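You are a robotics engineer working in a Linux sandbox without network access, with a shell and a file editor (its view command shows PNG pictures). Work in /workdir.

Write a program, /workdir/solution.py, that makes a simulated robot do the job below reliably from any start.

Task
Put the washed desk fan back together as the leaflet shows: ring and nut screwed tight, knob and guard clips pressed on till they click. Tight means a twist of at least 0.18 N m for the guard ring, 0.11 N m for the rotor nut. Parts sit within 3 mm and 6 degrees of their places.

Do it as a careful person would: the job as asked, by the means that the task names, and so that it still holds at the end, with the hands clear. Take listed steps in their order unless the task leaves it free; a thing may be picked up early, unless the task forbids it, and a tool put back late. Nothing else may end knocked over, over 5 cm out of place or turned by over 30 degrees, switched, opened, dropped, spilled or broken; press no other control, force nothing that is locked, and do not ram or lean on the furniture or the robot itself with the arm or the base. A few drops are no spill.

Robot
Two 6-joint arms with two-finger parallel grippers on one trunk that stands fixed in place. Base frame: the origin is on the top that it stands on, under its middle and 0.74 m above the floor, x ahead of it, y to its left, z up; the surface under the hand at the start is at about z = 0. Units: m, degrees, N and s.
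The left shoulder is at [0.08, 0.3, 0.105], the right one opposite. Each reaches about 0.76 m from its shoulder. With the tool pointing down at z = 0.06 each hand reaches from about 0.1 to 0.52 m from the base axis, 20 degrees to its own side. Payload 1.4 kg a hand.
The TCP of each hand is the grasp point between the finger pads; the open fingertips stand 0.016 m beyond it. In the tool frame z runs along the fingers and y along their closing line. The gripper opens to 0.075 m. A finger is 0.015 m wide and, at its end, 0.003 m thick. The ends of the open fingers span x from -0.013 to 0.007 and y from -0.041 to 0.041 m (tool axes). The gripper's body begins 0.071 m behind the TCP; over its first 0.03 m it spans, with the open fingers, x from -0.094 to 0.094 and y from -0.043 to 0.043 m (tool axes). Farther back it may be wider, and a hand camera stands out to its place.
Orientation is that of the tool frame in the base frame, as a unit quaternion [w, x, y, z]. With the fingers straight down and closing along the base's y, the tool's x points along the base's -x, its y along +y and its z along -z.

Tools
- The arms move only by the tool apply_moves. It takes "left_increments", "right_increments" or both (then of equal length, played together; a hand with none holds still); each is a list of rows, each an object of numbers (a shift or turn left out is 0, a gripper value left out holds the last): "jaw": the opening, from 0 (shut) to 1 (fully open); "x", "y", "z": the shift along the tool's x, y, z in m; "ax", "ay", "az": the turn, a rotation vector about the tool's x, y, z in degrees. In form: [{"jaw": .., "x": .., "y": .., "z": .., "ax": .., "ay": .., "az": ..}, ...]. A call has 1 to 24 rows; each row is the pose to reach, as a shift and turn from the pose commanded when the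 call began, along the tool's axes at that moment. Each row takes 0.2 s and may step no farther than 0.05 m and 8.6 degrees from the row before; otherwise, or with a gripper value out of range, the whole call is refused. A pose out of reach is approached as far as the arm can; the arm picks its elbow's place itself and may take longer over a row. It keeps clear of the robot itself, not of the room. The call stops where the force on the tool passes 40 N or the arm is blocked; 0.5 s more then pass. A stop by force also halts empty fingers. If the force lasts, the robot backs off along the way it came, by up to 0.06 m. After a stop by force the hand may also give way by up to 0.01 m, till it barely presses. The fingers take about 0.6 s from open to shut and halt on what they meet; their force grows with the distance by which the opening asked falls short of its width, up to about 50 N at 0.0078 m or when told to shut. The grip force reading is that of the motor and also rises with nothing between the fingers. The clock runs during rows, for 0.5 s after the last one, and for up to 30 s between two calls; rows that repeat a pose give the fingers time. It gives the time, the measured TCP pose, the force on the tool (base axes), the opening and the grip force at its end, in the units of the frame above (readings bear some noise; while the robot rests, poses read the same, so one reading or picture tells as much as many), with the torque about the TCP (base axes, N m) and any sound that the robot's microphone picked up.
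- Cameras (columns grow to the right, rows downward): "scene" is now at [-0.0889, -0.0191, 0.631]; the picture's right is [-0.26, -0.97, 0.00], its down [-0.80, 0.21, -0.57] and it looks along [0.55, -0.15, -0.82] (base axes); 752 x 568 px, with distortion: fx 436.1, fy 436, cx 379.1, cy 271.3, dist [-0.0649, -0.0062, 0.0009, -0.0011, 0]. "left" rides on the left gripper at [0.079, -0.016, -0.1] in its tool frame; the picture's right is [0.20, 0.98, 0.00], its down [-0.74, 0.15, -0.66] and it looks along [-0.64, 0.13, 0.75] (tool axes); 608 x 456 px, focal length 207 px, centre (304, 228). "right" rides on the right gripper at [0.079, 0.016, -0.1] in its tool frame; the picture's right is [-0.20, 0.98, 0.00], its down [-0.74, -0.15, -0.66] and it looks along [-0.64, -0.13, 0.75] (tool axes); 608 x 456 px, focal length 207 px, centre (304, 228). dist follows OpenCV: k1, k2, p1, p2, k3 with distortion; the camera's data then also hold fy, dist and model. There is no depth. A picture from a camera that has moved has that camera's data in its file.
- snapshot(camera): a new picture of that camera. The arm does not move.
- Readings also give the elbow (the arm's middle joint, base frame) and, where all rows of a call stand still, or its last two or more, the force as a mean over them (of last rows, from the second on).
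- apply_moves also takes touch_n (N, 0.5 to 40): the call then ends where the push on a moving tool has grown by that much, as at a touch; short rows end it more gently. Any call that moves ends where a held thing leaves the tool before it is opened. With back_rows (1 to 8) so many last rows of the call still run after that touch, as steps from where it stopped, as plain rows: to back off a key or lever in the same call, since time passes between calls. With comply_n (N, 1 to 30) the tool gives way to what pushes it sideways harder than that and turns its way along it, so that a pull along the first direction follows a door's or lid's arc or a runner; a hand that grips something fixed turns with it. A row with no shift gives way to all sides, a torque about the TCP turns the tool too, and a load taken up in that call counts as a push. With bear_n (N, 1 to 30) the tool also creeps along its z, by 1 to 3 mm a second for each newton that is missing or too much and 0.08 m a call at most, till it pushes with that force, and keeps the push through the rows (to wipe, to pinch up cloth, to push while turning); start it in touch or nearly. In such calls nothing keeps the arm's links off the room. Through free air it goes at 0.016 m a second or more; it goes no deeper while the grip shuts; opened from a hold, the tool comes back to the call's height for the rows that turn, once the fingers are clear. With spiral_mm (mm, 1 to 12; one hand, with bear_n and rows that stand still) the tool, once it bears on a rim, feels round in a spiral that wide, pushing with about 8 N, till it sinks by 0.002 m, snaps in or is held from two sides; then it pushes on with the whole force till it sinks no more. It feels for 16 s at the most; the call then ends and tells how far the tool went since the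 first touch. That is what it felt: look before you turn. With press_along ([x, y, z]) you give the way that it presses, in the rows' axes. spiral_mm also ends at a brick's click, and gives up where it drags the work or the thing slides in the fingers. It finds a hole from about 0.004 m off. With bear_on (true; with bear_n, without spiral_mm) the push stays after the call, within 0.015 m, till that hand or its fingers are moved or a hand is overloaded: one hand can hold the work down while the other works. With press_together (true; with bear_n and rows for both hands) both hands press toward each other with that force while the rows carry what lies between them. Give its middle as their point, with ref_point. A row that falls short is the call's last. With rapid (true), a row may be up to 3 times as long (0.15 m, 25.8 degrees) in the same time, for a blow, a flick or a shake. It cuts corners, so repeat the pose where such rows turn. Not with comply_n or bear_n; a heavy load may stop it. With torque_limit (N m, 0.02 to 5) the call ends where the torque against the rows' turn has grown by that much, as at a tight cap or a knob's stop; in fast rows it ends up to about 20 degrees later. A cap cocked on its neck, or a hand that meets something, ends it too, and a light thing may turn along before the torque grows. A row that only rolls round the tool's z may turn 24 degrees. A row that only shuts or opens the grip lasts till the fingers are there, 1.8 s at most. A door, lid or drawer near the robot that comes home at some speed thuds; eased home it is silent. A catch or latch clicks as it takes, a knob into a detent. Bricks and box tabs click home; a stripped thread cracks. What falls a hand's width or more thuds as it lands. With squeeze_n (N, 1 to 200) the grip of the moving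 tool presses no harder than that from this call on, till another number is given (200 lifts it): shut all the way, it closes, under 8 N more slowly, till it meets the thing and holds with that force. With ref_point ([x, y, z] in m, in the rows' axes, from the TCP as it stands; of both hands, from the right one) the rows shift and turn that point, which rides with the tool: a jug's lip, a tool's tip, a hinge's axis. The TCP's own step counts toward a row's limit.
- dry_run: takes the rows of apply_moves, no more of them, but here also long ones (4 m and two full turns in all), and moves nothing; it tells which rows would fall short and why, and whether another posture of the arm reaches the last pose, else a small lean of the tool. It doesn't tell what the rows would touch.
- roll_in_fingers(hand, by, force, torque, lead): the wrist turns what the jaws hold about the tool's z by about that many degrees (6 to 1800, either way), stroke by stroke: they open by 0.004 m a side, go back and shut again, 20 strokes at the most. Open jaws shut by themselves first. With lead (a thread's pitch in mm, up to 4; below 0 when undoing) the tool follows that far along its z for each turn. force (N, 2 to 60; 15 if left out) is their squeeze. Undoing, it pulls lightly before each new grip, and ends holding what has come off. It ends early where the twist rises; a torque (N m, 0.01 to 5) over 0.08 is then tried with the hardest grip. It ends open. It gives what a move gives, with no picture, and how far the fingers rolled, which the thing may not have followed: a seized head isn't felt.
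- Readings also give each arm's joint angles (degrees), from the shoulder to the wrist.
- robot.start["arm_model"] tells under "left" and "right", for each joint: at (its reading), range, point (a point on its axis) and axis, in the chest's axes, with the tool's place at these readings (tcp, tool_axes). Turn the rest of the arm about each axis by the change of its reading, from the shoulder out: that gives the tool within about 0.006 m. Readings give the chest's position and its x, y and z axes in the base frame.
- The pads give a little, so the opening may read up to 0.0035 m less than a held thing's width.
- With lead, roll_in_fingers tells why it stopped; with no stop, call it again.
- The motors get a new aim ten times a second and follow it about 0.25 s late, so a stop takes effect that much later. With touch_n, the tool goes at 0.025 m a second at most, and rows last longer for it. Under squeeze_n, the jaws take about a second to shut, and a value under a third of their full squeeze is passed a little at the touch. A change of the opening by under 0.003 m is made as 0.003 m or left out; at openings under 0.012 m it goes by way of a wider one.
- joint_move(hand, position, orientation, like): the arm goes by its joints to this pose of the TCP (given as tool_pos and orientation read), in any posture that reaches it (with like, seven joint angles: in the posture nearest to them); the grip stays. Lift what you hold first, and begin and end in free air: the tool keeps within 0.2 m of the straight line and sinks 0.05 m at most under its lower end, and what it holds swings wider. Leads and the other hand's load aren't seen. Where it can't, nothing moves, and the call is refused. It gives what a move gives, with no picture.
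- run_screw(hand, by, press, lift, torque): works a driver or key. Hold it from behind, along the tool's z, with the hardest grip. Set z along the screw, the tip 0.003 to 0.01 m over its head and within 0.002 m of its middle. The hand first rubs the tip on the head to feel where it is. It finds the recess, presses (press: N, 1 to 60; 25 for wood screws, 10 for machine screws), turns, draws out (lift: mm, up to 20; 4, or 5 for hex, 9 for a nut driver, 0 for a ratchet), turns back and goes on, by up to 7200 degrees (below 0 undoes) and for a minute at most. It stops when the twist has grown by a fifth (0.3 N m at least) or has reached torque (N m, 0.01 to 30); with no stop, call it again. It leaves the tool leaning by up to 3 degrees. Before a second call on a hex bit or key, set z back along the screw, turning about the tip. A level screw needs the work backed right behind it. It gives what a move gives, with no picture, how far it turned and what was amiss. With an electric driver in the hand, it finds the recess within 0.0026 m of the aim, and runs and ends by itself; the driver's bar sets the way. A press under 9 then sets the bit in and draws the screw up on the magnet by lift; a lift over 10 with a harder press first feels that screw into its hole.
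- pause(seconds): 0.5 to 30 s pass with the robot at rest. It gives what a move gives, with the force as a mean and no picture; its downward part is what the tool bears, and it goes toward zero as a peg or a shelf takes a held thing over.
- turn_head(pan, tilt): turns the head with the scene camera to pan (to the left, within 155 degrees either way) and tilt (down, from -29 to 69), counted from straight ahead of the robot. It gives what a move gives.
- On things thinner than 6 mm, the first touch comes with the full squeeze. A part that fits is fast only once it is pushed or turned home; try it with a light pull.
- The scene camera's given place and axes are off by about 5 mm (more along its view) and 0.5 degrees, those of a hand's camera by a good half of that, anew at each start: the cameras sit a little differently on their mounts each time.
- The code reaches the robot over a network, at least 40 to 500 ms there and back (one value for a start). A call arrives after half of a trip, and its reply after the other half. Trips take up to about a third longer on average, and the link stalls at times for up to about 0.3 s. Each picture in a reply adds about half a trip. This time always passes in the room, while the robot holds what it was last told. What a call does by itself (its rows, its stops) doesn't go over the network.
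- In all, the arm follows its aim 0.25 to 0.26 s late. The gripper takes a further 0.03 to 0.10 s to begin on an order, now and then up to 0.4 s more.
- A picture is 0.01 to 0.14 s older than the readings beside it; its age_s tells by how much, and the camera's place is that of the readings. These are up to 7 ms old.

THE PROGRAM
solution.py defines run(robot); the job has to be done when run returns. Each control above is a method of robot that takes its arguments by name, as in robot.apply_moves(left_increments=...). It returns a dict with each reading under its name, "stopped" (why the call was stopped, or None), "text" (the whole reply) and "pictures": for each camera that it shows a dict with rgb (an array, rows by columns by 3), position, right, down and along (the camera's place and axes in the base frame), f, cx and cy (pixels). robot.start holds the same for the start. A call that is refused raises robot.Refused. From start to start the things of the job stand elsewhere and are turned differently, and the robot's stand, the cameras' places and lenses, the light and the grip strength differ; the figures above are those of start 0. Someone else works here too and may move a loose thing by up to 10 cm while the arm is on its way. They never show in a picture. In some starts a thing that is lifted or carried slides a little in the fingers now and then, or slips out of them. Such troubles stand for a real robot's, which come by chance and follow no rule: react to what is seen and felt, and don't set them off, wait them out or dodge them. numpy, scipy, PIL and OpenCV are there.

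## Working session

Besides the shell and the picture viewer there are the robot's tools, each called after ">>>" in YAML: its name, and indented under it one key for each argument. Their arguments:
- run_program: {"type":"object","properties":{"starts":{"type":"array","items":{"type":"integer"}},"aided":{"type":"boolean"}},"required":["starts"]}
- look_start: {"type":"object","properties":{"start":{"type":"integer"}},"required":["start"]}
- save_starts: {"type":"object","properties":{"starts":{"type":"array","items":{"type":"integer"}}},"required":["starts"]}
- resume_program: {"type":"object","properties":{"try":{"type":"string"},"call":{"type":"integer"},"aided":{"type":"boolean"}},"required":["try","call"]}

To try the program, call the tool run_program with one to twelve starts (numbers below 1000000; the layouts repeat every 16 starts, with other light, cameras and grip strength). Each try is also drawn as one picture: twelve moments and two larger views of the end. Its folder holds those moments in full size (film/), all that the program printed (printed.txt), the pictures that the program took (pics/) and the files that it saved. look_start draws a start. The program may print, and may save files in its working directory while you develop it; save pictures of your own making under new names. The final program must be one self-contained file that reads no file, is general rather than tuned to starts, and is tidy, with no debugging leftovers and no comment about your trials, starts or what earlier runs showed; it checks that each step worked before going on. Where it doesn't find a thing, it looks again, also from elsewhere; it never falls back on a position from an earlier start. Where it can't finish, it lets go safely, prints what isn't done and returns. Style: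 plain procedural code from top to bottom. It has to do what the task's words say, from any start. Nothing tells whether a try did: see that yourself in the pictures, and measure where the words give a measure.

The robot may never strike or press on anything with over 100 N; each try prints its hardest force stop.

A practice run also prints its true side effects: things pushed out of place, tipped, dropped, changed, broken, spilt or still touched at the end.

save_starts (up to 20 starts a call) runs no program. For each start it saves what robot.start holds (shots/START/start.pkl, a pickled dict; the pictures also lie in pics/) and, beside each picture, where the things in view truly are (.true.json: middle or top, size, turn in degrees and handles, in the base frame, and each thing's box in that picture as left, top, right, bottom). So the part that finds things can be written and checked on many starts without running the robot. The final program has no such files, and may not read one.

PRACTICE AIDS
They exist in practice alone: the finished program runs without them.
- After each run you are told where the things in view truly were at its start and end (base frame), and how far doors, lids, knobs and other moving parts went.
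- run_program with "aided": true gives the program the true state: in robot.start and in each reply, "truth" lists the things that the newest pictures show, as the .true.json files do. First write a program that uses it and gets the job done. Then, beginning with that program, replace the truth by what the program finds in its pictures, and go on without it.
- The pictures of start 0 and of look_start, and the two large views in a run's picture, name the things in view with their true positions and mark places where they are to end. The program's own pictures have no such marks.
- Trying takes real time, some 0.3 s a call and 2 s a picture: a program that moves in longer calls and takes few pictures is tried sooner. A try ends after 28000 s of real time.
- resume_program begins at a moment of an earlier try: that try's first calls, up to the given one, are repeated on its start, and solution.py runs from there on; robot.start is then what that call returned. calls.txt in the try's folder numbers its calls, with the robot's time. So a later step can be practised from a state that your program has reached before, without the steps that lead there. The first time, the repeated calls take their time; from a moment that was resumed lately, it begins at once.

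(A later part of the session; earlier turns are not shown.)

```bash
cd /workdir && cat src/h_handling.py
```

```text
# -------------------------------------------------------------- close looks

def height_of(item):
    return item['shape']['posts'][:, 3].max()


def middle_of(item):
    return apply(item['pose'], UP * height_of(item) / 2)


def close_views(hand, point, distance):
    """Up to three views of a point from near by, from different sides."""
    views, side = [], bearing(hand, point)
    for turns in ((-0.8, -1.2, -0.5), (0.8, 1.2, 0.5), (0.,)):
        choices = [posture(hand, point, side + turn, 0.3, (0.2 * distance + aside, 0, distance + farther))
                   for farther in (0, 0.04) for turn in turns for aside in (-0.012, 0.03)]
        if travel(hand, next((q for q in choices if roomy(hand, q)), None)):
            views.append(look(hand))
    return views


def resting_poses(item):
    """How a small part may rest where it is: upright, on its head, or on its side in any direction."""
    half, radius = height_of(item) / 2, item['shape']['posts'][0, 2]
    x, y, _ = middle_of(item)
    turns = [(0, 0, half), (math.pi, 0, half)] + [(math.pi / 2, k * math.pi / 4, radius) for k in range(8)]
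    return [upright((x, y, floor_height((x, y)) + z), yaw) @ pose(rotation=rot([0, lean, 0])) @ pose(-half * UP)
            for lean, yaw, z in turns]


def hole_below(views, item):
    """Above zero where the ends that are seen agree with a dark hole in the part's underside, below where not."""
    evidence = 0.
    for view in views:
        grey = view['rgb'].astype(np.float32).mean(2)
        for z, sign in ((0, -1), (height_of(item) / MM, 1)):
            sight = apply(inv(item['pose']), view['pose'][:3, 3])
            facing = sign * sight[2] / norm(sight)
            middle, face = (sample(grey, project(view, apply(item['pose'], dots(r, z, 12)))[None]) for r in (1.2, 5.2))
            if facing > 0.3:
                evidence += sign * facing * (np.percentile(middle, 25) / np.median(face) - 0.75)
    return evidence


def examine(hand, item):
    """Looks at a part from near by, to learn its exact pose and which way up it is."""
    large = item['shape']['folds'] > 0
    views = close_views(hand, apply(item['pose'], UP * 0.7 * height_of(item)), 0.12 if large else 0.085)
    need(len(views) > 1, f"cannot look at the {item['kind']}")
    guesses = []
    for place in [item['pose']] if large else resting_poses(item):
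        lean = 0.3 if item['kind'] == 'body' else 2.
        guess = dict(item, pose=place, doubt=np.array([5 * MM, 5 * MM, 2.5 * MM, lean * DEG, lean * DEG, (4 if large else 15) * DEG]))
        guess['frame'] = pose(middle_of(guess))
        fit(views, [search(views, guess, others_of(item))], others_of(item))
        evidence = 0. if large or item['kind'] == 'ring' else np.clip(hole_below(views, guess), -0.15, 0.15)
        guesses.append((guess['fits'] + evidence + 0.05 * (lean_of(place) < 0.5), -len(guesses), guess))
    best = max(guesses)[2]
    item.update(pose=best['pose'], fits=best['fits'])
    if item['fits'] < (0.3 if large else 0.45):
        NOW['mistaken'].append((item['kind'], item['pose'][:3, 3]))
        need(False, f"the {item['kind']} is not where it was seen")
    map_rims(views, item)


def seen_well(fan):
    """The guards look much the same when turned by a wire's spacing; their lugs tell."""
    return fan['fits'] > 0.25 and (fan['lugs'] > 0.5 or missing('rear guard'))


def shifted_onto(view, item, others):
    """The view, shifted so that the thing lies on its edges."""
    seen = search([view], dict(item, doubt=np.array([4 * MM] * 3 + [0.1 * DEG] * 3)), others)
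    return dict(view, pose=item['pose'] @ inv(seen['pose']) @ view['pose'])


def fit_fan(views, sways):
    """Refines the fan's pose by these views, or notes that it is not there. Returns the views, refined too."""
    fan, guesses = part('body'), []
    firm = [view for view, sway in zip(views, sways) if sway != LOOSE]
    for k, turn in enumerate((0, 0, -10, 10, -20, 20, -30)):
        doubt = np.array([6 * MM if k else 2 * MM] * 2 + [2 * MM, 0.3 * DEG, 0.3 * DEG, (3 if k else 1) * DEG])
        guess = dict(fan, pose=fan['pose'] @ upright((0, 0, 0), turn * DEG), doubt=doubt)
        fit(firm, [search(firm, guess, others_of(fan))], others_of(fan), spans=(3, 1.5), sways=[RIGID] * len(firm))
        moved = [shifted_onto(view, guess, others_of(fan)) if sway == LOOSE else view for view, sway in zip(views, sways)]
        refined = fit(moved, [guess], others_of(fan), spans=(2.2, 1.5, 1, 0.7), sways=sways)
        guesses.append((guess['fits'] + guess['lugs'] * (not missing('rear guard')) - 0.03 * k, k, guess, refined))
        if seen_well(guess) and (guess['lugs'] > 0.6 or missing('rear guard')):
            break
    _, _, best, refined = max(guesses)
    fan.update(best if seen_well(best) else dict(fits=0.))
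    return refined


def find_fan(views, sways=(RIGID, LOOSE, LOOSE)):
    views = fit_fan(views, sways)
    need(part('body')['fits'], 'the fan is not where it was')
    return views


def watch(hand, sights):
    """Brings this hand's camera to see these points, across the other camera's line of sight."""
    other, camera, point = other_hand(hand), ARM[hand]['camera'], sights.mean(0)
    solids = [(t['pose'], s) for t in others_of(ARM[other]['load']) for s in t['shape']['solids'] if s['radius'] > 0.02]
    solids += [(tool_now(other), s) for s in gripper_solids(finger_gap(other))]
    own = [(np.eye(4), s) for s in gripper_solids(finger_gap(hand))]
    (posts, worker), balls = surroundings(hand), hand_balls(hand, finger_gap(hand))
    room = posts, np.vstack([worker] + [worker - [0, 0, drop, 0] for drop in (0.03, 0.06)])
    first = math.atan2(*(point - apply(tool_now(other), ARM[other]['camera'][:3, 3]))[1::-1])
    draws = np.random.default_rng(0).uniform([-1.3, 0.1, 0.17, -0.8, 0.], [1.3, 0.9, 0.42, 0.8, 1.3], (2500, 5))
    draws[:, 0] += bearing(hand, point)
    costs = 4 * draws[:, 2] - np.abs(np.sin(draws[:, 0] - first)) + 0.7 * np.abs(draws[:, 1] - 0.35) + 0.15 * np.abs(draws[:, 3])
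    found = []
    for cost, (azimuth, elevation, distance, aside, tilt) in zip(np.sort(costs), draws[np.argsort(costs)]):
        eye = point - distance * rot(UP * azimuth) @ [math.cos(elevation), 0, -math.sin(elevation)]
        axes = hand_axes(azimuth + aside, tilt)
        tool = pose(eye - axes @ camera[:3, 3], axes)
        local = apply(inv(tool @ camera), point)
        if (np.any(np.abs(local[:2]) > local[2] * np.array([1., 0.75]))
                or not unhidden(camera[:3, 3], apply(inv(tool), point + 0.02 * BALL[::3]), own, np.zeros(9)).all()
                or clearance(np.c_[apply(tool, balls[:, :3]), balls[:, 3]], *room) < 0.025):
            continue
        q = motor_angles(hand, tool)
        if margin(hand, q) > 3 * DEG and clearance(arm_balls(hand, q, balls), *room) > 0.025:
            found.append((cost - 2 * unhidden(eye, sights, solids, np.zeros(len(sights))).mean(), len(found), q))
        if len(found) == 60:
            break
    return any(travel(hand, q) for _, _, q in sorted(found)[:5])


# ------------------------------------------------------------------- grips

PINCH = np.array([0, 0, 0.010])    # the middle of the fingertips' pads, in the tool frame
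GRIPS = {    # how far from the axis the part is taken, how low the fingertips go, its width there, the opening for it
    'body': (0, 110, 26, 50), 'knob': (0, 3.5, 26, 38), 'rear guard': (87.7, 35, 6.5, 24), 'ring': (0, 2.5, 43.4, 56),
    'rotor': (0, 21.5, 36, 52), 'nut': (0, 3.5, 28, 41), 'front guard': (0, 35.5, 44, 62), 'clip': (0, 4, 14.2, 26)}
HEADINGS = np.arange(0, 360, 10)


def opening_for(item):
    return GRIPS[item['kind']][3] * MM


def pinch_at(point, lowest, heading, tilt):
    """The tool's pose with the pads over this point and the fingertips' lower corners this high above it."""
    axes = hand_axes(heading, tilt)
    return pose(point + UP * (lowest + 6 * MM * (math.cos(tilt) + abs(math.sin(tilt)))) - axes @ PINCH, axes)


def grip_on(kind, heading, tilt):
    """The tool's pose in the part's frame. An off-centre grip closes along the radius."""
    radius, lowest = np.array(GRIPS[kind][:2]) * MM
    return pinch_at(radius * hand_axes(heading, tilt)[:, 1], lowest, heading, tilt)


def room_at(hand, item, place):
    """The surroundings for handling the part at this place, without what it stands on and what goes into it."""
    posts, others = surroundings(hand, [item])
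    within = np.linalg.norm(posts[:, :2] - place[:2, 3], axis=1) + posts[:, 2] < GRIPS[item['kind']][2] * MM / 2 + MM
    return posts[~within & (posts[:, 3] > place[2, 3] + 4.5 * MM)], others


def ease(hand, item, tool, lift, room, force=0.):
    """How easily the hand works at this pose and above it, pushing down with the force: 1 at best; below zero, not at all."""
    aside = abs(wrap(heading_of(tool) - bearing(hand, tool[:3, 3])))
    low = motor_angles(hand, tool) if aside < 105 * DEG else None
    high = motor_angles(hand, raised(tool, lift), low) if margin(hand, low) > 2 * DEG else None
    if margin(hand, high) < 2 * DEG or force and margin(hand, low - force * jacobian(hand, low)[2] / STIFF) < 1.5 * DEG:
        return -1.
    free = min(clearance(arm_balls(hand, q, hand_balls(hand, opening_for(item))), *room, floor=-1.) for q in (low, high))
    return min(free / 0.012, margin(hand, low) / (10 * DEG), margin(hand, high) / (6 * DEG), 1.) * (1 - 0.07 * aside)


def off_rims(hand, item, tool):
    """Shifts a grip a little if that keeps the closing fingers off a tray's rim. Returns how well, 1 at best, and the pose."""
    balls = np.vstack([hand_balls(hand, opening) for opening in np.linspace(GRIPS[item['kind']][2] * MM, opening_for(item), 3)])
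    balls = np.c_[apply(tool, balls[:, :3]), balls[:, 3]]
    balls = balls[balls[:, 2] - balls[:, 3] < RIM + 4 * MM]
    ahead, options = np.cross(tool[:3, 1], UP), []
    for along, up in [(along, up) for up in (0, 2.5, 4.5) for along in (0, 2.5, -2.5)]:
        shift = (along * ahead + up * UP) * MM
        room = (post_room(balls + [*shift, 0], FLOOR['rims']) - balls[:, 3]).min(initial=1.)
        options.append((min(1., (room + 1.5 * MM) / (4.5 * MM)) * (1 - 0.06 * abs(along) - 0.05 * up), -len(options), shift))
        if options[0][0] >= 1:
            break
    merit, _, shift = max(options)
    return merit, pose(shift) @ tool


def pick_ease(hand, item, tool, room):
    """How easily the part is picked up with the tool about here, and the grip for that."""
    merit = ease(hand, item, tool, 0.04, room)
    free, tool = off_rims(hand, item, tool) if merit > 0 else (merit, tool)
    return min(merit, free), inv(item['pose']) @ tool


def choose(hand, item, goals, lift, force=0.):
    """The easiest way to take the part to one of the goals: its merit, the grip, and the goal, turned as need be."""
    kind, period = item['kind'], 360 // (item['shape']['folds'] or len(HEADINGS))
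    headings = HEADINGS[np.abs(wrap(HEADINGS, 90)) <= 20] if GRIPS[kind][0] else HEADINGS
    rooms = [room_at(hand, item, place) for place in [item['pose'], *goals]]
    best = -1., None, None
    for tilt in sorted(range(-24, 45, 4), key=lambda t: abs(t - 15)):
        if best[0] > 0.95 - 0.004 * abs(tilt - 15):
            break
        tools = [grip_on(kind, a * DEG, tilt * DEG) for a in headings]
        picks, grips = zip(*[pick_ease(hand, item, item['pose'] @ tool, rooms[0]) for tool in tools])
        picks = np.array(picks)
        for goal, room in zip(goals, rooms[1:]) if picks.max() > 0 else ():
            puts = np.array([ease(hand, item, goal @ tool, lift, room, force) for tool in tools])
            merits = np.where((headings[:, None] - headings) % period == 0,
                              0.8 * np.minimum(picks[:, None], puts) + 0.1 * (picks[:, None] + puts), -1.)
            i, k = np.unravel_index(merits.argmax(), merits.shape)
            merit = merits[i, k] * (1.1 - 0.4 * reach(hand, goal[:3, 3]) - 0.004 * abs(tilt - 15))
            if min(picks[i], puts[k]) > 0 and merit > best[0]:
                best = merit, grips[i], goal @ upright((0, 0, 0), (headings[k] - headings[i]) * DEG)
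    return best


# ---------------------------------------------------------------- handling

def holds(hand, item):
    width = GRIPS[item['kind']][2]
    return 0.8 * width - 2 < finger_gap(hand) / MM < width + 0.8


def carried(hand):
    """The part in this hand, with its pose brought up to date."""
    item = ARM[hand]['load']
    need(holds(hand, item), f"the {item['kind']} has left the fingers")
    item['pose'] = tool_now(hand) @ item['grip']
    return item


def rise(hand, height):
    for share in (1., 0.7, 0.4):
        if line(hand, raised(tool_now(hand), share * height)) is not None:
            return glide(hand, raised(tool_now(hand), share * height), learn=False)


def take(hand, item, grip):
    """Looks once more from just above the part, then shuts the fingers on it."""
    kind = item['kind']
    set_jaw(hand, opening_for(item))
    need(travel(hand, motor_angles(hand, raised(item['pose'] @ grip, 0.035))), f'no way to the {kind}')
    seen = item['fits']
    item['doubt'] = np.array([2 * MM, 2 * MM, 0.5 * MM, 0.3 * DEG, 0.3 * DEG, 1 * DEG])
    fit([look(hand)], [item], others_of(item))
    need(item['fits'] > 0.45 * seen, f'the {kind} has been moved')
    tool = item['pose'] @ grip
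    need(glide(hand, raised(tool, 0.003)), f'no way down to the {kind}')
    settle(hand, tool, PINCH, 0.8 * MM, 0.8 * MM, tries=5)
    set_jaw(hand, 0.)
    need(holds(hand, item), f'missed the {kind}')
    item.update(home=item['pose'], grip=inv(tool_now(hand)) @ item['pose'])
    if not GRIPS[kind][0]:
        axis = item['grip'][:3, 2]
        item['grip'][:3, :3] = rot(np.cross(axis, axis * [1, 0, 1])) @ item['grip'][:3, :3]
    item['grip'][1, 3] -= apply(item['grip'] @ grip, PINCH)[1] if GRIPS[kind][0] else apply(item['grip'], UP * height_of(item) / 2)[1]
    ARM[hand]['load'] = item


def held(hand, far, across, turn):
    """A copy of the held part, with its doubt along and across its camera's line of sight, and about the closing line."""
    item, tool = ARM[hand]['load'], tool_now(hand)
    sight = PINCH - ARM[hand]['camera'][:3, 3] if GRIPS[item['kind']][0] else apply(inv(tool), middle_of(item)) - ARM[hand]['camera'][:3, 3]
    wobble = (2.5 if GRIPS[item['kind']][0] else 0.5) * DEG
    return dict(item, frame=tool @ pose(PINCH, rot([0, math.atan2(sight[0], sight[2]), 0])),
                doubt=np.array([across, 0.4 * MM, far, wobble, turn, wobble]))


def note_grip(hand, seen):
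    item = ARM[hand]['load']
    item.update(fits=seen['fits'], last=seen['last'])
    need(item['fits'] > 0.25, f"cannot make out the {item['kind']} in the fingers")
    item.update(pose=seen['pose'], grip=inv(tool_now(hand)) @ seen['pose'])


def see_load(hand, view):
    """Finds how the part sits in the fingers, searching more widely where it has slid. The hand's own camera can
    hardly tell how far off the part is, so that stays as it was."""
    item, guesses = carried(hand), []
    for k, wide in enumerate((1., 1., 2.5)):
        guess = held(hand, 0.3 * MM, 2 * MM * wide, 2.5 * DEG * wide)
        if k:
            search([view], guess, others_of(item))
        fit([view], [guess], others_of(item), spans=(4, 3, 2.2, 1.5, 1, 0.7), sways=[RIGID])
        guesses.append((guess['fits'] - 0.05 * k, k, guess))
        if guess['fits'] > 0.65 - 0.08 * k:
            break
    note_grip(hand, max(guesses)[2])


def pick_up(hand, item, grip):
    take(hand, item, grip)
    need(rise(hand, 0.04), f"cannot lift the {item['kind']}")
    see_load(hand, look(hand))


def let_go(hand):
    item = carried(hand)
    drive(hand, [ARM[hand]['q']] * 2)
    set_jaw(hand, opening_for(item))
    ARM[hand]['load'] = None
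    rise(hand, 0.06)


def underside(item, place):
    return min(apply(place, s['points'])[:, 2].min() for s in item['shape']['solids'])


def grounded(item, grip, tool):
    """The tool's pose straight above or below this one at which the part, or else the fingertips, meet the table."""
    lowest = min(underside(item, tool @ grip), apply(tool, [(-0.007, 0, 0.016), (0.007, 0, 0.016)])[:, 2].min())
    return raised(tool, floor_height((tool @ grip)[:3, 3]) - lowest)


def put_down(hand, tools):
    """Sets the load on the table, with the tool straight above or below the first of these poses that it can reach."""
    item = ARM[hand]['load']
    for tool in tools:
        tool = grounded(carried(hand), item['grip'], tool)
        if travel(hand, motor_angles(hand, raised(tool, 0.03))) and glide(hand, raised(tool, 0.006)):
            settle(hand, raised(tool, 0.004), PINCH, 2 * MM, 1 * MM, 2 * DEG, tries=3)
            dip(hand, PINCH, 0.004)
            return let_go(hand)
    need(False, f"no way to put the {item['kind']} down")


def free_places(item):
    """Points on wood or tray where there is room for the part and the fingers, the roomiest first."""
    points, radius = GRID[::7, ::7].reshape(-1, 3), np.linalg.norm(item['shape']['edges'][:, 0, :2], axis=1).max()
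    posts = np.vstack([posts_of(others_of(item)), FLOOR['heaps']])
    room = (np.linalg.norm(points[:, None, :2] - posts[:, :2], axis=2) - posts[:, 2]).min(1) - radius
    flat = np.maximum(depth_in('wood', points), depth_in('tray', points)) - radius
    inner = (points[:, 0] > 0.15) & (points[:, 0] < FLOOR['back'] - 0.06) & (np.abs(points[:, 1]) < min(FLOOR['side'].values()) - 0.14)
    merit = np.minimum(room - 0.03, 2 * flat - 0.04) * inner
    return [p + UP * floor_height(p) for p in points[np.argsort(-merit)[:(merit > 0).sum()]]]


def spare_spots(hand, item, grip, tilt):
    """Poses of the tool, at this tilt, in which a part so held can be set down and taken up again."""
    room, found = surroundings(hand, [item]), []
    for place in [p for p in free_places(item) if 0.2 < reach(hand, p) < 0.38][:40]:
        for aside in (0.7, -0.7, 0):
            axes = hand_axes(bearing(hand, place) + aside, tilt)
            tool = grounded(item, grip, pose(place - axes @ grip[:3, 3], axes))
            if len(found) < 6 and ease(hand, item, tool, 0.03, room) > 0.25:
                found.append(tool)
    return found


def turn_over(hand, item):
    """Tips a small part that lies on its side or head toward upright. Where it lies awkwardly, it is first laid elsewhere."""
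    axis, middle = item['pose'][:3, 2], middle_of(item)
    floor = np.append(middle[:2], underside(item, item['pose']))
    along = math.atan2(axis[1], axis[0])
    tips = [(-26, 42), (-20, 42), (-26, 36)]
    if axis[2] > -0.7:
        headings = [along + side + off for off in (0, 0.25, -0.25) for side in (0, math.pi)]
        moves = [(h, *tip[::-1 if k % 2 else 1]) for k, h in enumerate(headings) for tip in tips]
    else:
        headings = bearing(hand, floor) + np.array([0.7, -0.7, 0, 1.4, -1.4])
        moves = [(h, *tip[::way]) for tip in tips for h in headings for way in (-1, 1)]
    room = surroundings(hand, [item])
    for heading, first, second in moves + [(h, tilt, tilt) for h in headings for tilt in (10, 25, -5, -20, 38)]:
        tool = pinch_at(floor, max(2 * MM, middle[2] - floor[2] - 8 * MM), heading, first * DEG)
        merit, grip = pick_ease(hand, item, tool, room)
        spots = spare_spots(hand, item, inv(grip), second * DEG) if merit > 0.25 else []
        if spots:
            pick_up(hand, item, grip)
            put_down(hand, spots)
            return
    need(False, f"cannot turn the {item['kind']} over")


def hand_across(hand, item, plan, least):
    """Moves a part to where the plan for it has more than this merit for one of the hands, if there is such a place."""
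    places = sorted(free_places(item), key=lambda p: max(reach(h, p) for h in HANDS))
    places = places[:40:5] + [p for p in places if 0.22 < reach(hand, p) < 0.3][:12:4]
    for place in places:
        moved = dict(item, pose=upright(place))
        merit, grip, moved['pose'] = choose(hand, item, [moved['pose']], 0.03)
        if merit > 0.15:
            home, item['pose'] = item['pose'], moved['pose']
            better = any(plan(h)[0] > least for h in HANDS)
            item['pose'] = home
            if better:
                pick_up(hand, item, grip)
                put_down(hand, [moved['pose'] @ inv(item['grip'])])
                return True
    return False


def fetch(kind, goals, lift, force):
    """Picks up a part of this kind so that it can go to one of the goals. Returns the hand and that goal."""
    loose = [t for t in WORLD if t['kind'] == kind]
    need(loose, f'no {kind} is found')
    item = min(loose, key=lambda t: min(reach(h, t['pose'][:3, 3]) for h in HANDS) - 0.5 * t['merit'])
    plan = lambda hand: (*choose(hand, item, goals, lift, force), hand)
    for _ in range(7):
        near = min(HANDS, key=lambda h: reach(h, item['pose'][:3, 3]))
        need(park(other_hand(near)), 'the other arm is in the way')
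        examine(near, item)
        if lean_of(item['pose']) > 0.5:
            turn_over(near, item)
            continue
        merit, grip, goal, hand = best = plan(near)
        if merit < 0.3 and park(near):
            merit, grip, goal, hand = max(best, plan(other_hand(near)), key=lambda p: p[0])
        if merit >= 0.3 or not hand_across(near, item, plan, max(0.05, merit + 0.2)):
            need(merit > 0.03, f'cannot get a good grip on the {kind}')
            pick_up(hand, item, grip)
            return hand, goal
    need(False, f'cannot get the {kind} to stand where it can be taken')
```

```bash
cd /workdir && cat src/i_assembly.py src/j_main.py
```

```text
# ---------------------------------------------------------------- assembly

SEATS = {    # above the table: where the part ends, where it rests when just put on, the tops of what it passes over
    'knob': (22, 22, [32]), 'rear guard': (105, 105, [168, 121, 108.7]), 'ring': (109, 115, [168, 121]),
    'rotor': (126, 126, [168]), 'nut': (156, 164, [168]), 'front guard': (153, 153, [167]), 'clip': (157, 157, [167])}
SNAPS = ('knob', 'clip')
PITCHES = {'ring': 3 * MM, 'nut': 1.25 * MM}
TIGHT = 0.5      # the twist that is read when a thread is surely tight: up to half of it is the joints' friction
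BEARING = 14.    # the push on the fan while a thread is tightened
TAPS = np.array([(-0.6, 0), (-2, 0), (1, 0), (-0.6, 1.6), (-0.6, -1.6), (-3.2, 0), (2.2, 0), (-0.6, 3), (-0.6, -3)]) * MM


def work_spot(fan):
    """A pose of the body on bare wood, clear of the loose parts and within easy reach of both hands."""
    posts = posts_of(others_of(fan))[1:]
    outline, best = at_height(base_outline(0)[::4], 0), (math.inf, fan['pose'])
    spots = [upright((x, y, 0), yaw_of(fan['pose']) + turn * DEG)
             for x in np.arange(0.22, 0.33, 0.01) for y in np.arange(-0.2, 0.2, 0.01) for turn in range(-90, 91, 10)]
    for spot in [fan['pose']] + spots:
        base = apply(spot, outline)
        beside = (np.linalg.norm(base[:, None, :2] - posts[:, :2], axis=2) - posts[:, 2]).min(initial=1.)
        under = (np.linalg.norm(spot[:2, 3] - posts[:, :2], axis=1) - posts[:, 2]).min(initial=1.)
        cost = (max(reach(hand, spot[:3, 3]) for hand in HANDS) + 0.8 * max(0., 0.26 - spot[0, 3])
                + 20 * max(0., 0.014 - depth_in('wood', base).min()) + 5 * max(0., 0.035 - beside) + 1.5 * max(0., 0.16 - under)
                + 5 * max(0., 0.1 - np.linalg.norm(base[:, :2], axis=1).min())
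                + 0.025 * abs(wrap(yaw_of(spot) - yaw_of(fan['pose']))) + 0.02 * (spot is not fan['pose']))
        best = min(best, (cost, spot), key=lambda pair: pair[0])
    return best[1]


def place_body(kind):
    """Carries the body by its collar, just above the table, to where both hands reach all of the fan."""
    fan = part(kind)
    need(fan is not None, 'the body is not found')
    hand = min(HANDS, key=lambda h: reach(h, fan['pose'][:3, 3]))
    examine(hand, fan)
    fan['pose'] = upright(fan['pose'][:3, 3] * [1, 1, 0], yaw_of(fan['pose']))
    spot = work_spot(fan)
    if spot is fan['pose']:
        return
    merit, grip, _ = choose(hand, fan, [spot], 0.035)
    need(merit > 0, 'the body is out of reach')
    take(hand, fan, grip)
    weight = np.array([0, 0, 8., 0, 0, 0])
    for goal, stride in ((raised(tool_now(hand), 0.032), 0.008), (raised(spot @ grip, 0.032), 0.012), (raised(spot @ grip, -0.002), 0.005)):
        corners = line(hand, goal)
        need(corners is not None, 'no way for the body')
        path = paced(hand, corners, stride)
        shares = np.minimum(1, np.linspace(3, 0, len(path))) if stride == 0.005 else np.ones(len(path))
        need(drive(hand, path, [share * weight for share in shares]), 'the body met something')
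        carried(hand)
    let_go(hand)
    fan['pose'] = upright(fan['pose'][:3, 3] * [1, 1, 0], yaw_of(fan['pose']))
    examine(hand, fan)


def seats_for(kind):
    """The free places for this kind of part, in the body's frame."""
    height = SEATS[kind][0] * MM
    turn = upright((0, 0, 0), sum(yaw_of(t['seat']) for t in FITTED if t['kind'] == 'rear guard'))
    if kind == 'clip':
        seats = [turn @ pose((*pin * MM, height)) for pin in PINS]
        return [s for s in seats if all(norm(s[:3, 3] - t['seat'][:3, 3]) > 0.02 for t in FITTED)]
    return [pose((*KNOB_PIN * MM, height))] if kind == 'knob' else [turn @ pose(UP * height)]


def at_level(place, height):
    return raised(place, height - place[2, 3])


def measure(hand, eyes):
    """The held part's pose in the body's frame. The second camera tells how far the part is from the first one."""
    fan, (own, side) = part('body'), [look(eye) for eye in eyes]
    see_load(hand, own)
    item, guesses = ARM[hand]['load'], []
    own, side = find_fan([own, side])
    fan['doubt'] = np.array([MM, MM, MM, 0.2 * DEG, 0.2 * DEG, 0.4 * DEG])
    for offset in (0, 2.5, -2.5, 5, -5):
        guess, beside = held(hand, 1 * MM, 0.7 * MM, 1.5 * DEG), dict(fan)
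        guess['pose'] = pose(offset * MM * guess['frame'][:3, 2]) @ guess['pose']
        fit([own, side], [guess, beside], others_of(item, fan), spans=(2.2, 1.5, 1, 0.7), sways=[RIGID, STEADY])
        guesses.append((guess['fits'] + guess['last'] - 0.03 * abs(offset), -len(guesses), guess, beside))
        if guess['last'] > 0.7:
            break
    _, _, guess, beside = max(guesses)
    note_grip(hand, guess)
    fan['pose'] = beside['pose']
    return inv(fan['pose']) @ item['pose']


def tool_for(hand, place):
    """The tool's pose that has the held part at this place in the body's frame; a round part keeps its turn."""
    item, goal = carried(hand), part('body')['pose'] @ place
    step = gap(item['pose'], goal)
    if not item['shape']['folds']:
        step[3:] = np.cross(item['pose'][:3, 2], goal[:3, 2])
    return nudged(item['pose'], step) @ inv(item['grip'])


def line_up(hand, eyes, place, across):
    """Brings the held part, by sight, to where a dip of 5 mm takes it to this place in the body's frame."""
    item = ARM[hand]['load']
    turn = (0.6 if 'guard' in item['kind'] else 1.5) * DEG
    for count in range(5):
        now, origin = measure(hand, eyes), item['grip'][:3, 3]
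        above = now[2, 3] - place[2, 3]
        miss = (part('body')['pose'] @ now)[:3, 3] + above * dip_way(hand, origin)[0] - (part('body')['pose'] @ place)[:3, 3]
        tool = tool_for(hand, place)
        askew = norm(gap(tool_now(hand), tool)[3:])
        if 1.5 * MM < above < 8 * MM and norm(miss[:2]) < across * (1 + 0.3 * count) and askew < turn + 1.2 * DEG:
            break
        if above > 0.012 or norm(miss[:2]) > 0.008:
            need(glide(hand, raised(tool, 0.007)), f"cannot bring the {item['kind']} over its place")
        settle(hand, tool, origin, 0.6 * across, 2 * MM, turn, hover=0.005, tries=4)


def downward(hand, point, force):
    """The force and the torque at the TCP for a push down on this point. High up and off the fan's axis it slants
    inward, so that it passes through the base and does not tip the fan."""
    way = 12.5 * point[2] * (part('body')['pose'][:3, 3] - point) * [1, 1, 0] - UP
    return force * np.concatenate([way, np.cross(point - tool_now(hand)[:3, 3], way)])


def press(hand, point, first, last):
    """Pushes down on what the fingers hold, with a force that goes from the first value to the last."""
    return drive(hand, [ARM[hand]['q']] * 3, [downward(hand, point, force) for force in ((first + last) / 2, last, last)])


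def insert(hand, seat):
    """Takes the held part over its place and down, with the other hand's camera watching from the side."""
    item, fan = carried(hand), part('body')
    kind = item['kind']
    rest, gates = SEATS[kind][1] * MM, np.array(SEATS[kind][2]) * MM
    over = fan['pose'] @ at_level(seat, gates[0] + 0.016)
    need(travel(hand, motor_angles(hand, over @ inv(item['grip']))), f'no way over the place of the {kind}')
    carried(hand)
    radius = min(GRIPS[kind][2] / 2, 14) if kind != 'front guard' else 90
    sights = apply(fan['pose'] @ at_level(seat, gates[-1]), np.vstack([dots(radius, 0, 4), dots(radius, 18, 6)]))
    eyes = [hand, other_hand(hand) if watch(other_hand(hand), sights) else 'scene']
    for gate in gates[:-1]:
        line_up(hand, eyes, at_level(seat, gate), 2.5 * MM if gate == gates[0] else 1 * MM)
    for tap in TAPS:
        aside = rot(UP * (heading_of(tool_now(hand)) - yaw_of(fan['pose'])))[:, :2] @ (tap * (kind != 'rear guard' or 0.4))
        line_up(hand, eyes, pose(aside) @ at_level(seat, gates[-1]), 0.8 * MM)
        hover = ARM[hand]['q']
        dip(hand, item['grip'][:3, 3], carried(hand)['pose'][2, 3] - fan['pose'][2, 3] - gates[-1] + 0.008)
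        now = measure(hand, eyes)
        if now[2, 3] > gates[-1] - 2 * MM and norm((now - seat)[:2, 3]) < 2 * MM:
            press(hand, middle_of(item), 3, 8)
            now = measure(hand, eyes)
        if now[2, 3] < gates[-1] - 2 * MM:
            break
        drive(hand, paced(hand, [ARM[hand]['q'], hover], 0.005))
    need(now[2, 3] < gates[-1] - 2 * MM, f'the {kind} does not go on')
    if now[2, 3] > rest + 2.5 * MM:
        glide(hand, tool_for(hand, at_level(seat, rest - 0.002)), 0.006, learn=False)
    return eyes


def clicked():
    return any(sound in NOW['heard'] for sound in ('snap', 'click'))


def press_home(hand):
    """Presses harder and harder till the part clicks."""
    force = 3
    while force < 34 and not clicked() and press(hand, middle_of(carried(hand)), force, force + 3):
        force += 3
    press(hand, middle_of(carried(hand)), force if clicked() else 0, 0)
    need(clicked(), f"the {carried(hand)['kind']} does not click")


def is_on(item):
    """Whether a part has got onto its pin, shaft or collar."""
    if item is not NOW['stray']:
        return False
    now = inv(part('body')['pose']) @ item['pose']
    return now[2, 3] < (SEATS[item['kind']][2][-1] - 2) * MM and norm((now - item['seat'])[:2, 3]) < 0.008


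def sits(views, item):
    """Tells whether a part is seen level on its seat, and notes how it is turned."""
    fan, seen = part('body'), dict(item, doubt=np.array([0.7 * MM, 0.7 * MM, 2.5 * MM, 1.5 * DEG, 1.5 * DEG, 2 * DEG]))
    views = find_fan(views)
    seen['pose'] = fan['pose'] @ item['seat']
    fit(views, [seen], others_of(item), sways=[RIGID] * len(views))
    now = inv(fan['pose']) @ seen['pose']
    if (seen['fits'] < 0.25 or seen['lugs'] < 0.4 and 'guard' in item['kind']
            or abs((now - item['seat'])[2, 3]) > 3 * MM or lean_of(now) > 4 * DEG):
        return False
    item['seat'] = upright(item['seat'][:3, 3], yaw_of(now if item['kind'] in ('rear guard', 'rotor') else item['seat']))
    return True


def widest_stroke(hand, item):
    """The merit of the best stroke with which this hand can turn the part, its angle, its first heading and the tool's tilt."""
    place = part('body')['pose'] @ item['seat']
    room, strokes = room_at(hand, item, place), [(-9., 0., 0., 0.)]
    for tilt in np.radians(range(8, 41, 4)):
        count = 0
        for heading in bearing(hand, place[:3, 3]) + np.radians(range(-65, 66, 5)):
            easy = ease(hand, item, pose(place[:3, 3]) @ grip_on(item['kind'], heading, tilt), 0.045, room, BEARING) > 0.3
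            count = count + 1 if easy else 0
            if count > 4:
                strokes.append(((count - 1) * 5 * DEG - 2 * tilt, (count - 1) * 5 * DEG, heading, tilt))
    return max(strokes)


def swing(hand, tools, **options):
    """Takes the tool through these poses, which lie close together."""
    corners = [ARM[hand]['q']]
    for tool in tools:
        corners.append(motor_angles(hand, tool, corners[-1]))
        need(margin(hand, corners[-1]) > 0, 'the turn is out of reach')
    return drive(hand, paced(hand, corners, 0.03), **options)


def twist(hand):
    """The torque against a clockwise turn, with the joints' friction in it."""
    return NOW['reply'][hand + '_wrist_torque'][2]


def tighten(hand, tools):
    """Creeps through these poses till the twist stays high enough. It bears down, so that the fan does not turn along."""
    point, last, tight = apply(tool_now(hand), PINCH), 0., False
    press(hand, point, 0, BEARING)
    for tool in tools:
        q = motor_angles(hand, tool, ARM[hand]['q'])
        if tight or margin(hand, q) < 0 or not drive(hand, [q] * 2, [downward(hand, point, BEARING)] * 2):
            break
        now = twist(hand)
        last, tight = now, now > TIGHT and last > 0.7 * TIGHT
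    press(hand, point, BEARING, 0)
    return tight


def screw(kind):
    """Screws a part down clockwise, stroke by stroke: briskly at first, and slowly where the seat is near."""
    fan, item = part('body'), next(t for t in FITTED if t['kind'] == kind)
    seat, rest = np.array(SEATS[kind][:2]) * MM
    whole = 2 * math.pi * math.ceil((rest - seat) / PITCHES[kind] - 0.5)
    need(all([park(hand) for hand in HANDS]), 'an arm is in the way')
    (_, stroke, first, tilt), hand = max((widest_stroke(hand, item), hand) for hand in HANDS)
    need(stroke > 0, f'no room to turn the {kind}')

    def grip(heading, turned):
        height = rest - (rest - seat) * min(1., turned / whole) + MM
        return pose(apply(fan['pose'], UP * height)) @ grip_on(kind, heading, tilt)

    def arc(start, end, rate, step=8 * DEG):
        headings = np.linspace(start, end, 2 + int(abs(end - start) / step))[1:]
        return [grip(h, item['turned'] + rate * (start - h)) for h in headings]

    set_jaw(hand, opening_for(item))
    need(travel(hand, motor_angles(hand, raised(grip(first - stroke / 2, item['turned']), 0.045))), f'no way to the {kind}')
    find_fan([look(hand)])
    need(glide(hand, raised(grip(first - stroke / 2, item['turned']), 0.002)), f'no way down to the {kind}')
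    tight, resisted = False, False
    while not tight and item['turned'] < 1.5 * whole + math.pi:
        to_go = whole - item['turned'] - 10 * DEG
        slowly = resisted or -120 * DEG < to_go < 6 * DEG
        span = min(stroke, 45 * DEG if slowly else to_go if to_go > 0 else math.pi)
        start, here = first - (stroke - span) / 2, first + wrap(heading_of(tool_now(hand)) - first)
        need(swing(hand, arc(here, start, 0), learn=True), f'the fingers caught on the {kind}')
        settle(hand, grip(start, item['turned']), PINCH, 1 * MM, 1 * MM, 2 * DEG, tries=2)
        set_jaw(hand, 0.)
        need(holds(hand, item), f'missed the {kind}')
        before = heading_of(tool_now(hand))
        if slowly:
            tight, resisted = tighten(hand, arc(start, start - span, 1, 2.5 * DEG)), False
        else:
            resisted = not swing(hand, arc(start, start - span, 1), torque_limit=0.25) or twist(hand) > 0.3
            drive(hand, [ARM[hand]['q']] * 2)
        item['turned'] += wrap(before - heading_of(tool_now(hand)))
        set_jaw(hand, opening_for(item))
    rise(hand, 0.06)
    need(tight, f'the {kind} does not get tight')
    item['seat'] = at_level(item['seat'], seat)
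    need(sits([look(hand)], item), f'the {kind} is not down on its seat')
    del item['turned']
    fan['shape'] = fan_shape()


def find_stray(item):
    """Tells whether a part that was on its way onto the fan now rests on or by its seat. Returns the views of that."""
    fan, (_, rest, gates) = part('body'), SEATS[item['kind']]
    place = apply(fan['pose'] @ item['seat'], UP * height_of(item))
    hand = min(HANDS, key=lambda h: reach(h, place))
    views, guesses = close_views(hand, place, 0.11), []
    need(len(views) > 1, 'cannot look at the fan')
    views = find_fan(views, [STEADY] * 3)
    for height in (rest, *gates[-2:]):
        guess = dict(item, pose=fan['pose'] @ at_level(item['seat'], height * MM), doubt=np.array([3 * MM] * 3 + [4 * DEG] * 3))
        guess['frame'] = pose(middle_of(guess))
        fit(views, [search(views, guess, WORLD)], WORLD)
        guesses.append((guess['fits'] + guess['lugs'], -len(guesses), guess))
    item.update({key: max(guesses)[2][key] for key in ('pose', 'fits', 'lugs')})
    return views if item['fits'] > 0.45 or item['fits'] > 0.3 and item['lugs'] > 0.4 else None


def take_again(item, lift, force):
    """Takes hold of a part that rests by its seat, and lifts it clear unless it only has to be pressed. Returns the hand."""
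    fan, kind, home = part('body'), item['kind'], item['home']
    WORLD.append(item)
    need(all([park(hand) for hand in HANDS]), 'an arm is in the way')
    plans = [(*choose(hand, item, [fan['pose'] @ item['seat']], lift, force), hand) for hand in HANDS]
    merit, grip, goal, hand = max(plans, key=lambda plan: plan[0])
    need(merit > 0, f'cannot get at the {kind}')
    take(hand, item, grip)
    item.update(seat=inv(fan['pose']) @ goal, home=home)
    if kind not in SNAPS or not is_on(item):
        need(rise(hand, fan['pose'][2, 3] + (SEATS[kind][2][0] + 16) * MM - item['pose'][2, 3]), f'cannot lift the {kind}')
    return hand


def put_on(hand):
    """Puts the held part on its seat, presses it till it clicks or looks whether it sits, and lets go."""
    item = carried(hand)
    eyes = [] if is_on(item) else insert(hand, item['seat'])
    if item['kind'] in SNAPS:
        press_home(hand)
    let_go(hand)
    need(item['kind'] in SNAPS or sits([look(eye) for eye in eyes], item), f"the {item['kind']} does not sit right")


def mount(kind):
    """Fetches a part and puts it on the fan. One that was left by its seat is taken from there."""
    fan, item = part('body'), NOW['stray']
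    need(fan is not None, 'the fan is not found')
    fan['pose'] = upright(fan['pose'][:3, 3] * [1, 1, 0], yaw_of(fan['pose']))
    seat, rest, gates = SEATS[kind]
    lift, force = (gates[0] - seat + 20) * MM, 24 if kind in SNAPS else 8
    views = find_stray(item) if item else None
    if not views:
        NOW.update(stray=None, heard='')
        hand, goal = fetch(kind, [fan['pose'] @ s for s in seats_for(kind)], lift, force)
        item = NOW['stray'] = carried(hand)
        item['seat'] = at_level(inv(fan['pose']) @ goal, rest * MM)
        put_on(hand)
    elif not (is_on(item) and (clicked() or kind not in SNAPS) and sits(views, item)):
        put_on(take_again(item, lift, force))
    if kind in PITCHES:
        item['turned'] = 0.
    WORLD[:], NOW['stray'] = others_of(item), None
    FITTED.append(item)
    fan['shape'] = fan_shape()


# ---------------------------------------------------------------- start-up

CALIBRATION = [    # bearing inward, radius, height, heading off the bearing, tilt
    (0, .28, .27, 0, 30), (0, .42, .26, 35, 35), (-10, .33, .32, 45, 50), (20, .45, .30, 0, 55),
    (20, .30, .25, -45, 35), (40, .42, .27, -40, 40), (40, .27, .31, -10, 45), (10, .25, .26, 25, 25)]


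def swing_to(hand, q):
    drive(hand, paced(hand, [ARM[hand]['q'], q], 0.035), learn=True)


def calibrate_robot():
    """Shows each hand's camera the room from many postures, high above the parts."""
    for hand in HANDS:
        here = tool_now(hand)[:3, 3]
        side = bearing(hand, here)
        swing_to(hand, posture(hand, around(hand, side, min(reach(hand, here), 0.42), 0.25), side, 0.3))
    views = []
    for extra in (0, 7):
        for hand, inward in zip(HANDS, (-DEG, DEG)):
            for angle, radius, height, heading, tilt in CALIBRATION:
                place = around(hand, inward * (angle + extra), radius, height)
                swing_to(hand, posture(hand, place, inward * (angle + heading + extra), (tilt + extra) * DEG))
                views.append(look(hand))
            swing_to(hand, parked(hand))
        for pan in (35, -35, 0):
            call('turn_head', pan=pan + extra, tilt=58)
            views.append(look('scene'))
        fitting = calibrate(views)
        if all(sum(n > 30 for v, n in zip(views, fitting) if v['name'] == hand) >= 6 for hand in HANDS):
            break
    return [v for v, n in zip(views, fitting) if n > 40]


def level_stand(views):
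    """Sets the robot's frame level with the table, by the large parts that stand on it."""
    pairs = []
    for item in filter(None, map(part, ('body', 'rear guard', 'front guard'))):
        best = seeing(views, item)[:6]
        seen = thing(item['kind'], item['pose'], 6 * MM, 5 * MM, 1.5 * DEG, 4 * DEG)
        fit(best, [search(best[:3], seen)], sways=[(0.2 * MM, 0.03 * DEG)] * len(best))
        if seen['fits'] > 0.3:
            pairs.append((item, seen['pose']))
    if pairs:
        STAND['pose'] = pose((0, 0, 0), rot(np.cross(np.median([t[:3, 2] for _, t in pairs], 0), UP)))
        STAND['pose'][2, 3] = np.median([item['pose'][2, 3] - (STAND['pose'] @ t)[2, 3] for item, t in pairs])


def start_up(robot):
    NOW.update(robot=robot, heard='', mistaken=[], stray=None)
    for hand in HANDS:
        set_up_arm(hand, robot.start)
    take_readings(robot.start)
    views = calibrate_robot()
    find_parts([v for k, v in enumerate(views) if k % 2 or v['name'] == 'scene'], 0.6)
    level_stand(views)
    survey()


# --------------------------------------------------------------------- job

STEPS = [(place_body, 'body'), (mount, 'knob'), (mount, 'rear guard'), (mount, 'ring'), (screw, 'ring'), (mount, 'rotor'),
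         (mount, 'nut'), (screw, 'nut'), (mount, 'front guard')] + 4 * [(mount, 'clip')]


def empty_hands():
    """Puts down what a hand holds, and takes both hands out of the way."""
    for hand in HANDS:
        item = ARM[hand]['load']
        if item is not None and holds(hand, item) and not is_on(carried(hand)):
            rise(hand, 0.07)
            home = item['home'] @ inv(item['grip'])
            put_down(hand, [home] + spare_spots(hand, item, item['grip'], tilt_of(home)))
        ARM[hand]['load'] = None
        drive(hand, [ARM[hand]['q']] * 2)
        set_jaw(hand, min(FULL_GAP, finger_gap(hand) + 0.014))
        if norm(parked(hand) - ARM[hand]['q']) > 4 * DEG:
            rise(hand, 0.05)
    return all([park(hand) for hand in 2 * HANDS][2:])


def attempt(step, *arguments):
    """Does a step; after a setback it clears the hands, looks round and tries again."""
    for count in range(5):
        try:
            if count:
                empty_hands()
                survey()
            step(*arguments)
            NOW['mistaken'] = []
            return True
        except (RuntimeError, NOW['robot'].Refused) as trouble:
            print(f'Setback: {trouble}.')
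    return False


def run(robot):
    start_up(robot)
    steps = list(STEPS)
    while steps and attempt(*steps[0]):
        steps.pop(0)
    attempt(empty_hands)
    print('Not done: ' + ', '.join(f'{step.__name__} {kind}' for step, kind in steps) if steps else 'The fan is put together.')
```

```bash
cd /workdir && cat dev/hooks.py dev/devlib.py dev/lg.sh dev/stub.py; ls dev; ls | head -50; df -h /workdir | tail -1
```

```text
def _shot(v, name): v['i'] = ncall(); SHOTS[ncall()] = slim(v)
hook('look', after=_shot)
hook('fit', after=lambda vs, views, things, others=(), **k: DRAWN.append(([slim(v) for v in vs], [slim_thing(t) for t in things], [slim_thing(t) for t in others])))
hook('need', before=lambda c, t: c or log('TROUBLE', t))
hook('attempt', before=lambda step, *a: (log('=====', step.__name__, *a), checkpoint(str(a))))
hook('calibrate', after=lambda n, v: log('calibrate', n.astype(int)))
hook('level_stand', after=lambda r, v: log('stand', ps(STAND['pose'])))
hook('find_parts', after=lambda r, *a: log('found', ' '.join('%s %.2f (%.0f %.0f)' % (t['kind'], t.get('merit', 0), *t['pose'][:2, 3] * 1e3) for t in WORLD), 'back %.2f' % FLOOR['back'], {h: round(v, 2) for h, v in FLOOR['side'].items()}))
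_ex = lambda hand, item: log('examine', hand, item['kind'], ps(item['pose']), 'f%.2f' % item['fits'], truly(item['kind'], item['pose']), dn())
hook('examine', after=lambda r, *a: _ex(*a), fail=_ex)
hook('fit_fan', after=lambda r, *a: log('fan', ps(part('body')['pose']), 'f%.2f l%.2f' % (part('body')['fits'], part('body')['lugs']), dn()))
hook('work_spot', after=lambda r, f: log('spot', ps(r)))
def _ch(r, hand, item, goals, lift, force=0):
    if r[1] is None: return log('choose', hand, item['kind'], 'none')
    T, G = item['pose'] @ r[1], r[2] @ r[1]
    log('choose', hand, item['kind'], 'merit %.2f tilt %.0f aside %.0f %.0f' % (r[0], math.acos(-T[2, 2]) / DEG, wrap(heading_of(T) - bearing(hand, T[:3, 3])) / DEG, wrap(heading_of(G) - bearing(hand, G[:3, 3])) / DEG), 'pinch', apply(r[1], PINCH) * 1e3)
hook('choose', after=_ch)
hook('take', after=lambda r, hand, item, grip: log('take', hand, item['kind'], 'f%.2f gap %.1f' % (item['fits'], finger_gap(hand) * 1e3), 'grip err', gap(inv(grip), item['grip'])[:3] * 1e3, dn()),
     fail=lambda hand, item, grip: log('take failed f%.2f gap %.1f' % (item['fits'], finger_gap(hand) * 1e3), dn()))
_G = [None]
def _sl(hand, views, fan=None, **k):
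    item = ARM[hand]['load']; g = gap(_G[0], item['grip'])
    log('  load', item['kind'], 'f%.2f' % item['fits'], 'dgrip', np.round(np.r_[g[:3] * 1e3, g[3:] / DEG], 1), *(['rel', ps(inv(fan['pose']) @ item['pose']), 'fan f%.2f l%.2f' % (fan['fits'], fan['lugs'])] if fan else []), dn())
hook('see_load', before=lambda hand, *a, **k: _G.__setitem__(0, ARM[hand]['load']['grip'].copy()), after=lambda r, *a, **k: _sl(*a, **k), fail=_sl)
hook('watch', after=lambda r, hand, s: log('watch', hand, r, 'dist %.0f' % (1e3 * norm(apply(tool_now(hand), ARM[hand]['camera'][:3, 3]) - s.mean(0)))))
hook('travel', after=lambda r, hand, q: r or log('no travel', hand, None if q is None else ps(true_tool(hand, q))))
hook('line_up', before=lambda hand, eyes, place, across: log('line_up', ps(place)))
hook('dip', after=lambda r, hand, p, d: log('  dip %.1f' % (d * 1e3), r, NOW['reply'][hand + '_ft_force']))
hook('press', after=lambda r, hand, p, a, b: log('  press', a, b, r, NOW['reply'][hand + '_ft_force'], 'z %.1f' % (tool_now(hand)[2, 3] * 1e3)))
def _in(r, views, item):
    t = DRAWN[-1][1][0]
    log('inspect', r, item['kind'], ps(inv(part('body')['pose']) @ t['pose']), 'f%.2f l%.2f' % (t['fits'], t.get('lugs', 0)), truly(item['kind'], t['pose']), truly('body', t['pose']), dn())
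hook('sits', after=_in)
hook('find_stray', after=lambda r, item: log('stray', bool(r), item['kind'], ps(inv(part('body')['pose']) @ item['pose']), 'f%.2f l%.2f' % (item['fits'], item['lugs']), dn()))
hook('widest_stroke', after=lambda r, hand, item: log('stroke', hand, np.degrees(r[1:])))
hook('twist', after=lambda r, hand: _TW.append('%.0f:%.2f' % (heading_of(tool_now(hand)) / DEG, r)))
_TW = []
def _sj(r, hand, opening):
    if _TW: log('  twists', ' '.join(dict.fromkeys(_TW)), 'turned', [round(t['turned'] / DEG) for t in FITTED if 'turned' in t]); _TW.clear()
hook('set_jaw', after=_sj)
hook('turn_over', before=lambda hand, item: log('turn_over', hand, ps(item['pose'])))
hook('hand_across', before=lambda hand, item, *a: log('hand_across', hand, ps(item['pose'])))
hook('put_down', before=lambda hand, tools: log('put_down', hand, len(tools), ps(tools[0] @ ARM[hand]['load']['grip'])))
hook('map_rims', after=lambda r, v, item: len(FLOOR['rims']) and log('  rim at %.0f' % (1e3 * np.linalg.norm(FLOOR['rims'][:, :2] - item['pose'][:2, 3], axis=1).min())))
# development glue: loads src/*.py into one namespace and logs what it does
import glob, pickle, time, os, sys, traceback
_SRC = os.environ.get('FAN_SRC', '/workdir/src')
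for _f in sorted(glob.glob(_SRC + '/*.py')):
    exec(compile(open(_f).read(), _f, 'exec'), globals())
np.set_printoptions(precision=2, suppress=True, linewidth=200)
CALLS = [0]; DRAWN = []; SHOTS = {}; TRUTH = {}; OUT = [None]; REPLIES = []
NAMES = {'desk fan body': 'body', 'rear guard': 'rear guard', 'fan rotor': 'rotor', 'front guard': 'front guard', 'speed knob': 'knob', 'guard ring': 'ring', 'rotor nut': 'nut', 'guard clip': 'clip'}
def ncall(): return CALLS[0]
def log(*a):
    if OUT[0]: print('[%d %.0f]' % (ncall(), NOW['reply']['clock'] if 'reply' in NOW else 0), *a, file=OUT[0], flush=True)
def ps(t): return '(%.1f %.1f %.1f | %.1f %.1f %.1f)' % (*t[:3, 3] * 1000, math.asin(np.clip(-t[1, 2], -1, 1)) / DEG, math.asin(np.clip(t[0, 2], -1, 1)) / DEG, yaw_of(t) / DEG) + (' INV' if t[2, 2] < -0.5 else '')
def true_pose(t):
    y = t['yaw'] * DEG; p = np.array(t['centre']); p[2] = t['foot_top_z'][0]
    if t['name'] == 'desk fan body': y -= math.pi / 2; p[:2] -= 0.034 * np.array([math.cos(y), math.sin(y)])
    return upright(p, y)
def truly(kind, near):
    T = [t for t in TRUTH.get('now', []) if NAMES.get(t['name']) == kind]
    if not T: return ''
    t = min(T, key=lambda t: norm(np.array(t['centre']) - near[:3, 3])); p = true_pose(t)
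    return 'T(%.0f %.0f %.0f | tilt %s yaw %.0f)' % (*p[:3, 3] * 1e3, t.get('tilt'), yaw_of(p) / DEG)
class Logged:
    def __init__(s, robot): s._r = robot; s.start = robot.start; s.Refused = robot.Refused
    def __getattr__(s, n):
        def f(**kw):
            try: r = getattr(s._r, n)(**kw)
            except s.Refused as e:
                CALLS[0] += 1; log('REFUSED', n, e); raise
            CALLS[0] += 1
            if 'truth' in r and r.get('pictures'): TRUTH['now'] = r['truth']
            REPLIES.append((CALLS[0], n, {k: v for k, v in r.items() if k not in ('pictures', 'truth', 'text')}))
            odd = [l for l in r['text'].split('\n') if any(k in l.lower() for k in ('heard', 'stopped', 'reach', 'leant', 'left the', 'blocked', 'slid', 'slip'))]
            if odd or r['stopped']: log('  >>', n, r['stopped'], '|'.join(odd)[:300])
            return r
        return f
def hook(name, before=None, after=None, fail=None):
    f = globals()[name]
    def g(*a, **k):
        if before: before(*a, **k)
        try: r = f(*a, **k)
        except RuntimeError:
            if fail: fail(*a, **k)
            raise
        if after: after(r, *a, **k)
        return r
    globals()[name] = g
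def slim(v): return {k: x for k, x in v.items() if isinstance(k, str) and k not in ('smooth', 'marks', 'looks', 'matches', 'maps', 'rgb')}
def slim_thing(t): return {k: t[k] for k in ('kind', 'shape', 'pose', 'fits', 'lugs') if k in t}
def checkpoint(name):
    pickle.dump((ARM, STAND, WORLD, FITTED, FLOOR, {k: v for k, v in NOW.items() if k not in ('robot', 'reply')}, ncall()), open('ck_%d.pkl' % ncall(), 'wb'))
    log('CK', name, 'cpu %.0f' % time.process_time())
def load_state(path):
    a, s, w, fi, fl, n, c = pickle.load(open(path, 'rb'))
    ARM.update(a); STAND.update(s); WORLD[:] = w; FITTED[:] = fi; FLOOR.update(fl); NOW.update(n); CALLS[0] = c
    for t in WORLD + FITTED: t['shape'] = SHAPES[t['kind']]
    if part('body') is not None: part('body')['shape'] = fan_shape()
def restore(robot, run, c):
    load_state(glob.glob(f'/workdir/runs/{run}*/ck_{c}.pkl')[0])
    NOW['robot'] = robot; NOW['reply'] = robot.start; NOW.setdefault('stray', None)
def save():
    pickle.dump((ARM, STAND, SHOTS, DRAWN, REPLIES), open('shots.pkl', 'wb'))
def dn(): return 'd%d' % (len(DRAWN) - 1)
def instrument():
    exec(open('/workdir/dev/hooks.py').read(), globals())
def dev(robot, body=None):
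    OUT[0] = open('log.txt', 'w'); instrument()
    try: (body or _run)(Logged(robot))
    except BaseException:
        log(traceback.format_exc()); print(traceback.format_exc()[-700:])
    finally: save()
_run = run
def rest_of(robot, run, c, first):
    restore(robot, run, c)
    for t in WORLD: t.setdefault('lugs', 1.)
    steps = list(STEPS)[first:]
    while steps and attempt(*steps[0]): steps.pop(0)
    attempt(empty_hands); print('left', len(steps))
#!/bin/bash
# lg.sh RUN_START from to [width] : log lines between two calls
f=/workdir/runs/${1/_/_start}/log.txt
awk -F'[][ ]' -v a=$2 -v b=$3 '$2>=a && $2<=b' $f | grep -v " CK " | cut -c1-${4:-170}
import sys; sys.path.insert(0, '/workdir/dev')
import devlib
def run(robot): devlib.dev(robot)
__pycache__
ba.py
base.py
devlib.py
dims.py
ed.py
errfit.py
errfit_g.py
geo.py
hooks.py
kin.py
lag.py
lg.sh
lint.py
mont.py
old
see.py
sfm.py
stub.py
sv.py
t1.py
t2.py
t3.py
t_bias.py
t_cal.py
t_col.py
t_colr.py
t_fan.py
t_geo.py
t_lay.py
t_load.py
t_lug.py
t_plan.py
t_rim.py
t_rims.py
t_route.py
t_self.py
t_sv.py
t_tip.py
t_tw.py
dev
pics
runs
shots
solution.py
src
src_036
src_041
src_old
start0
v
/dev/vda        252G  6.5G   75G   8% /
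```

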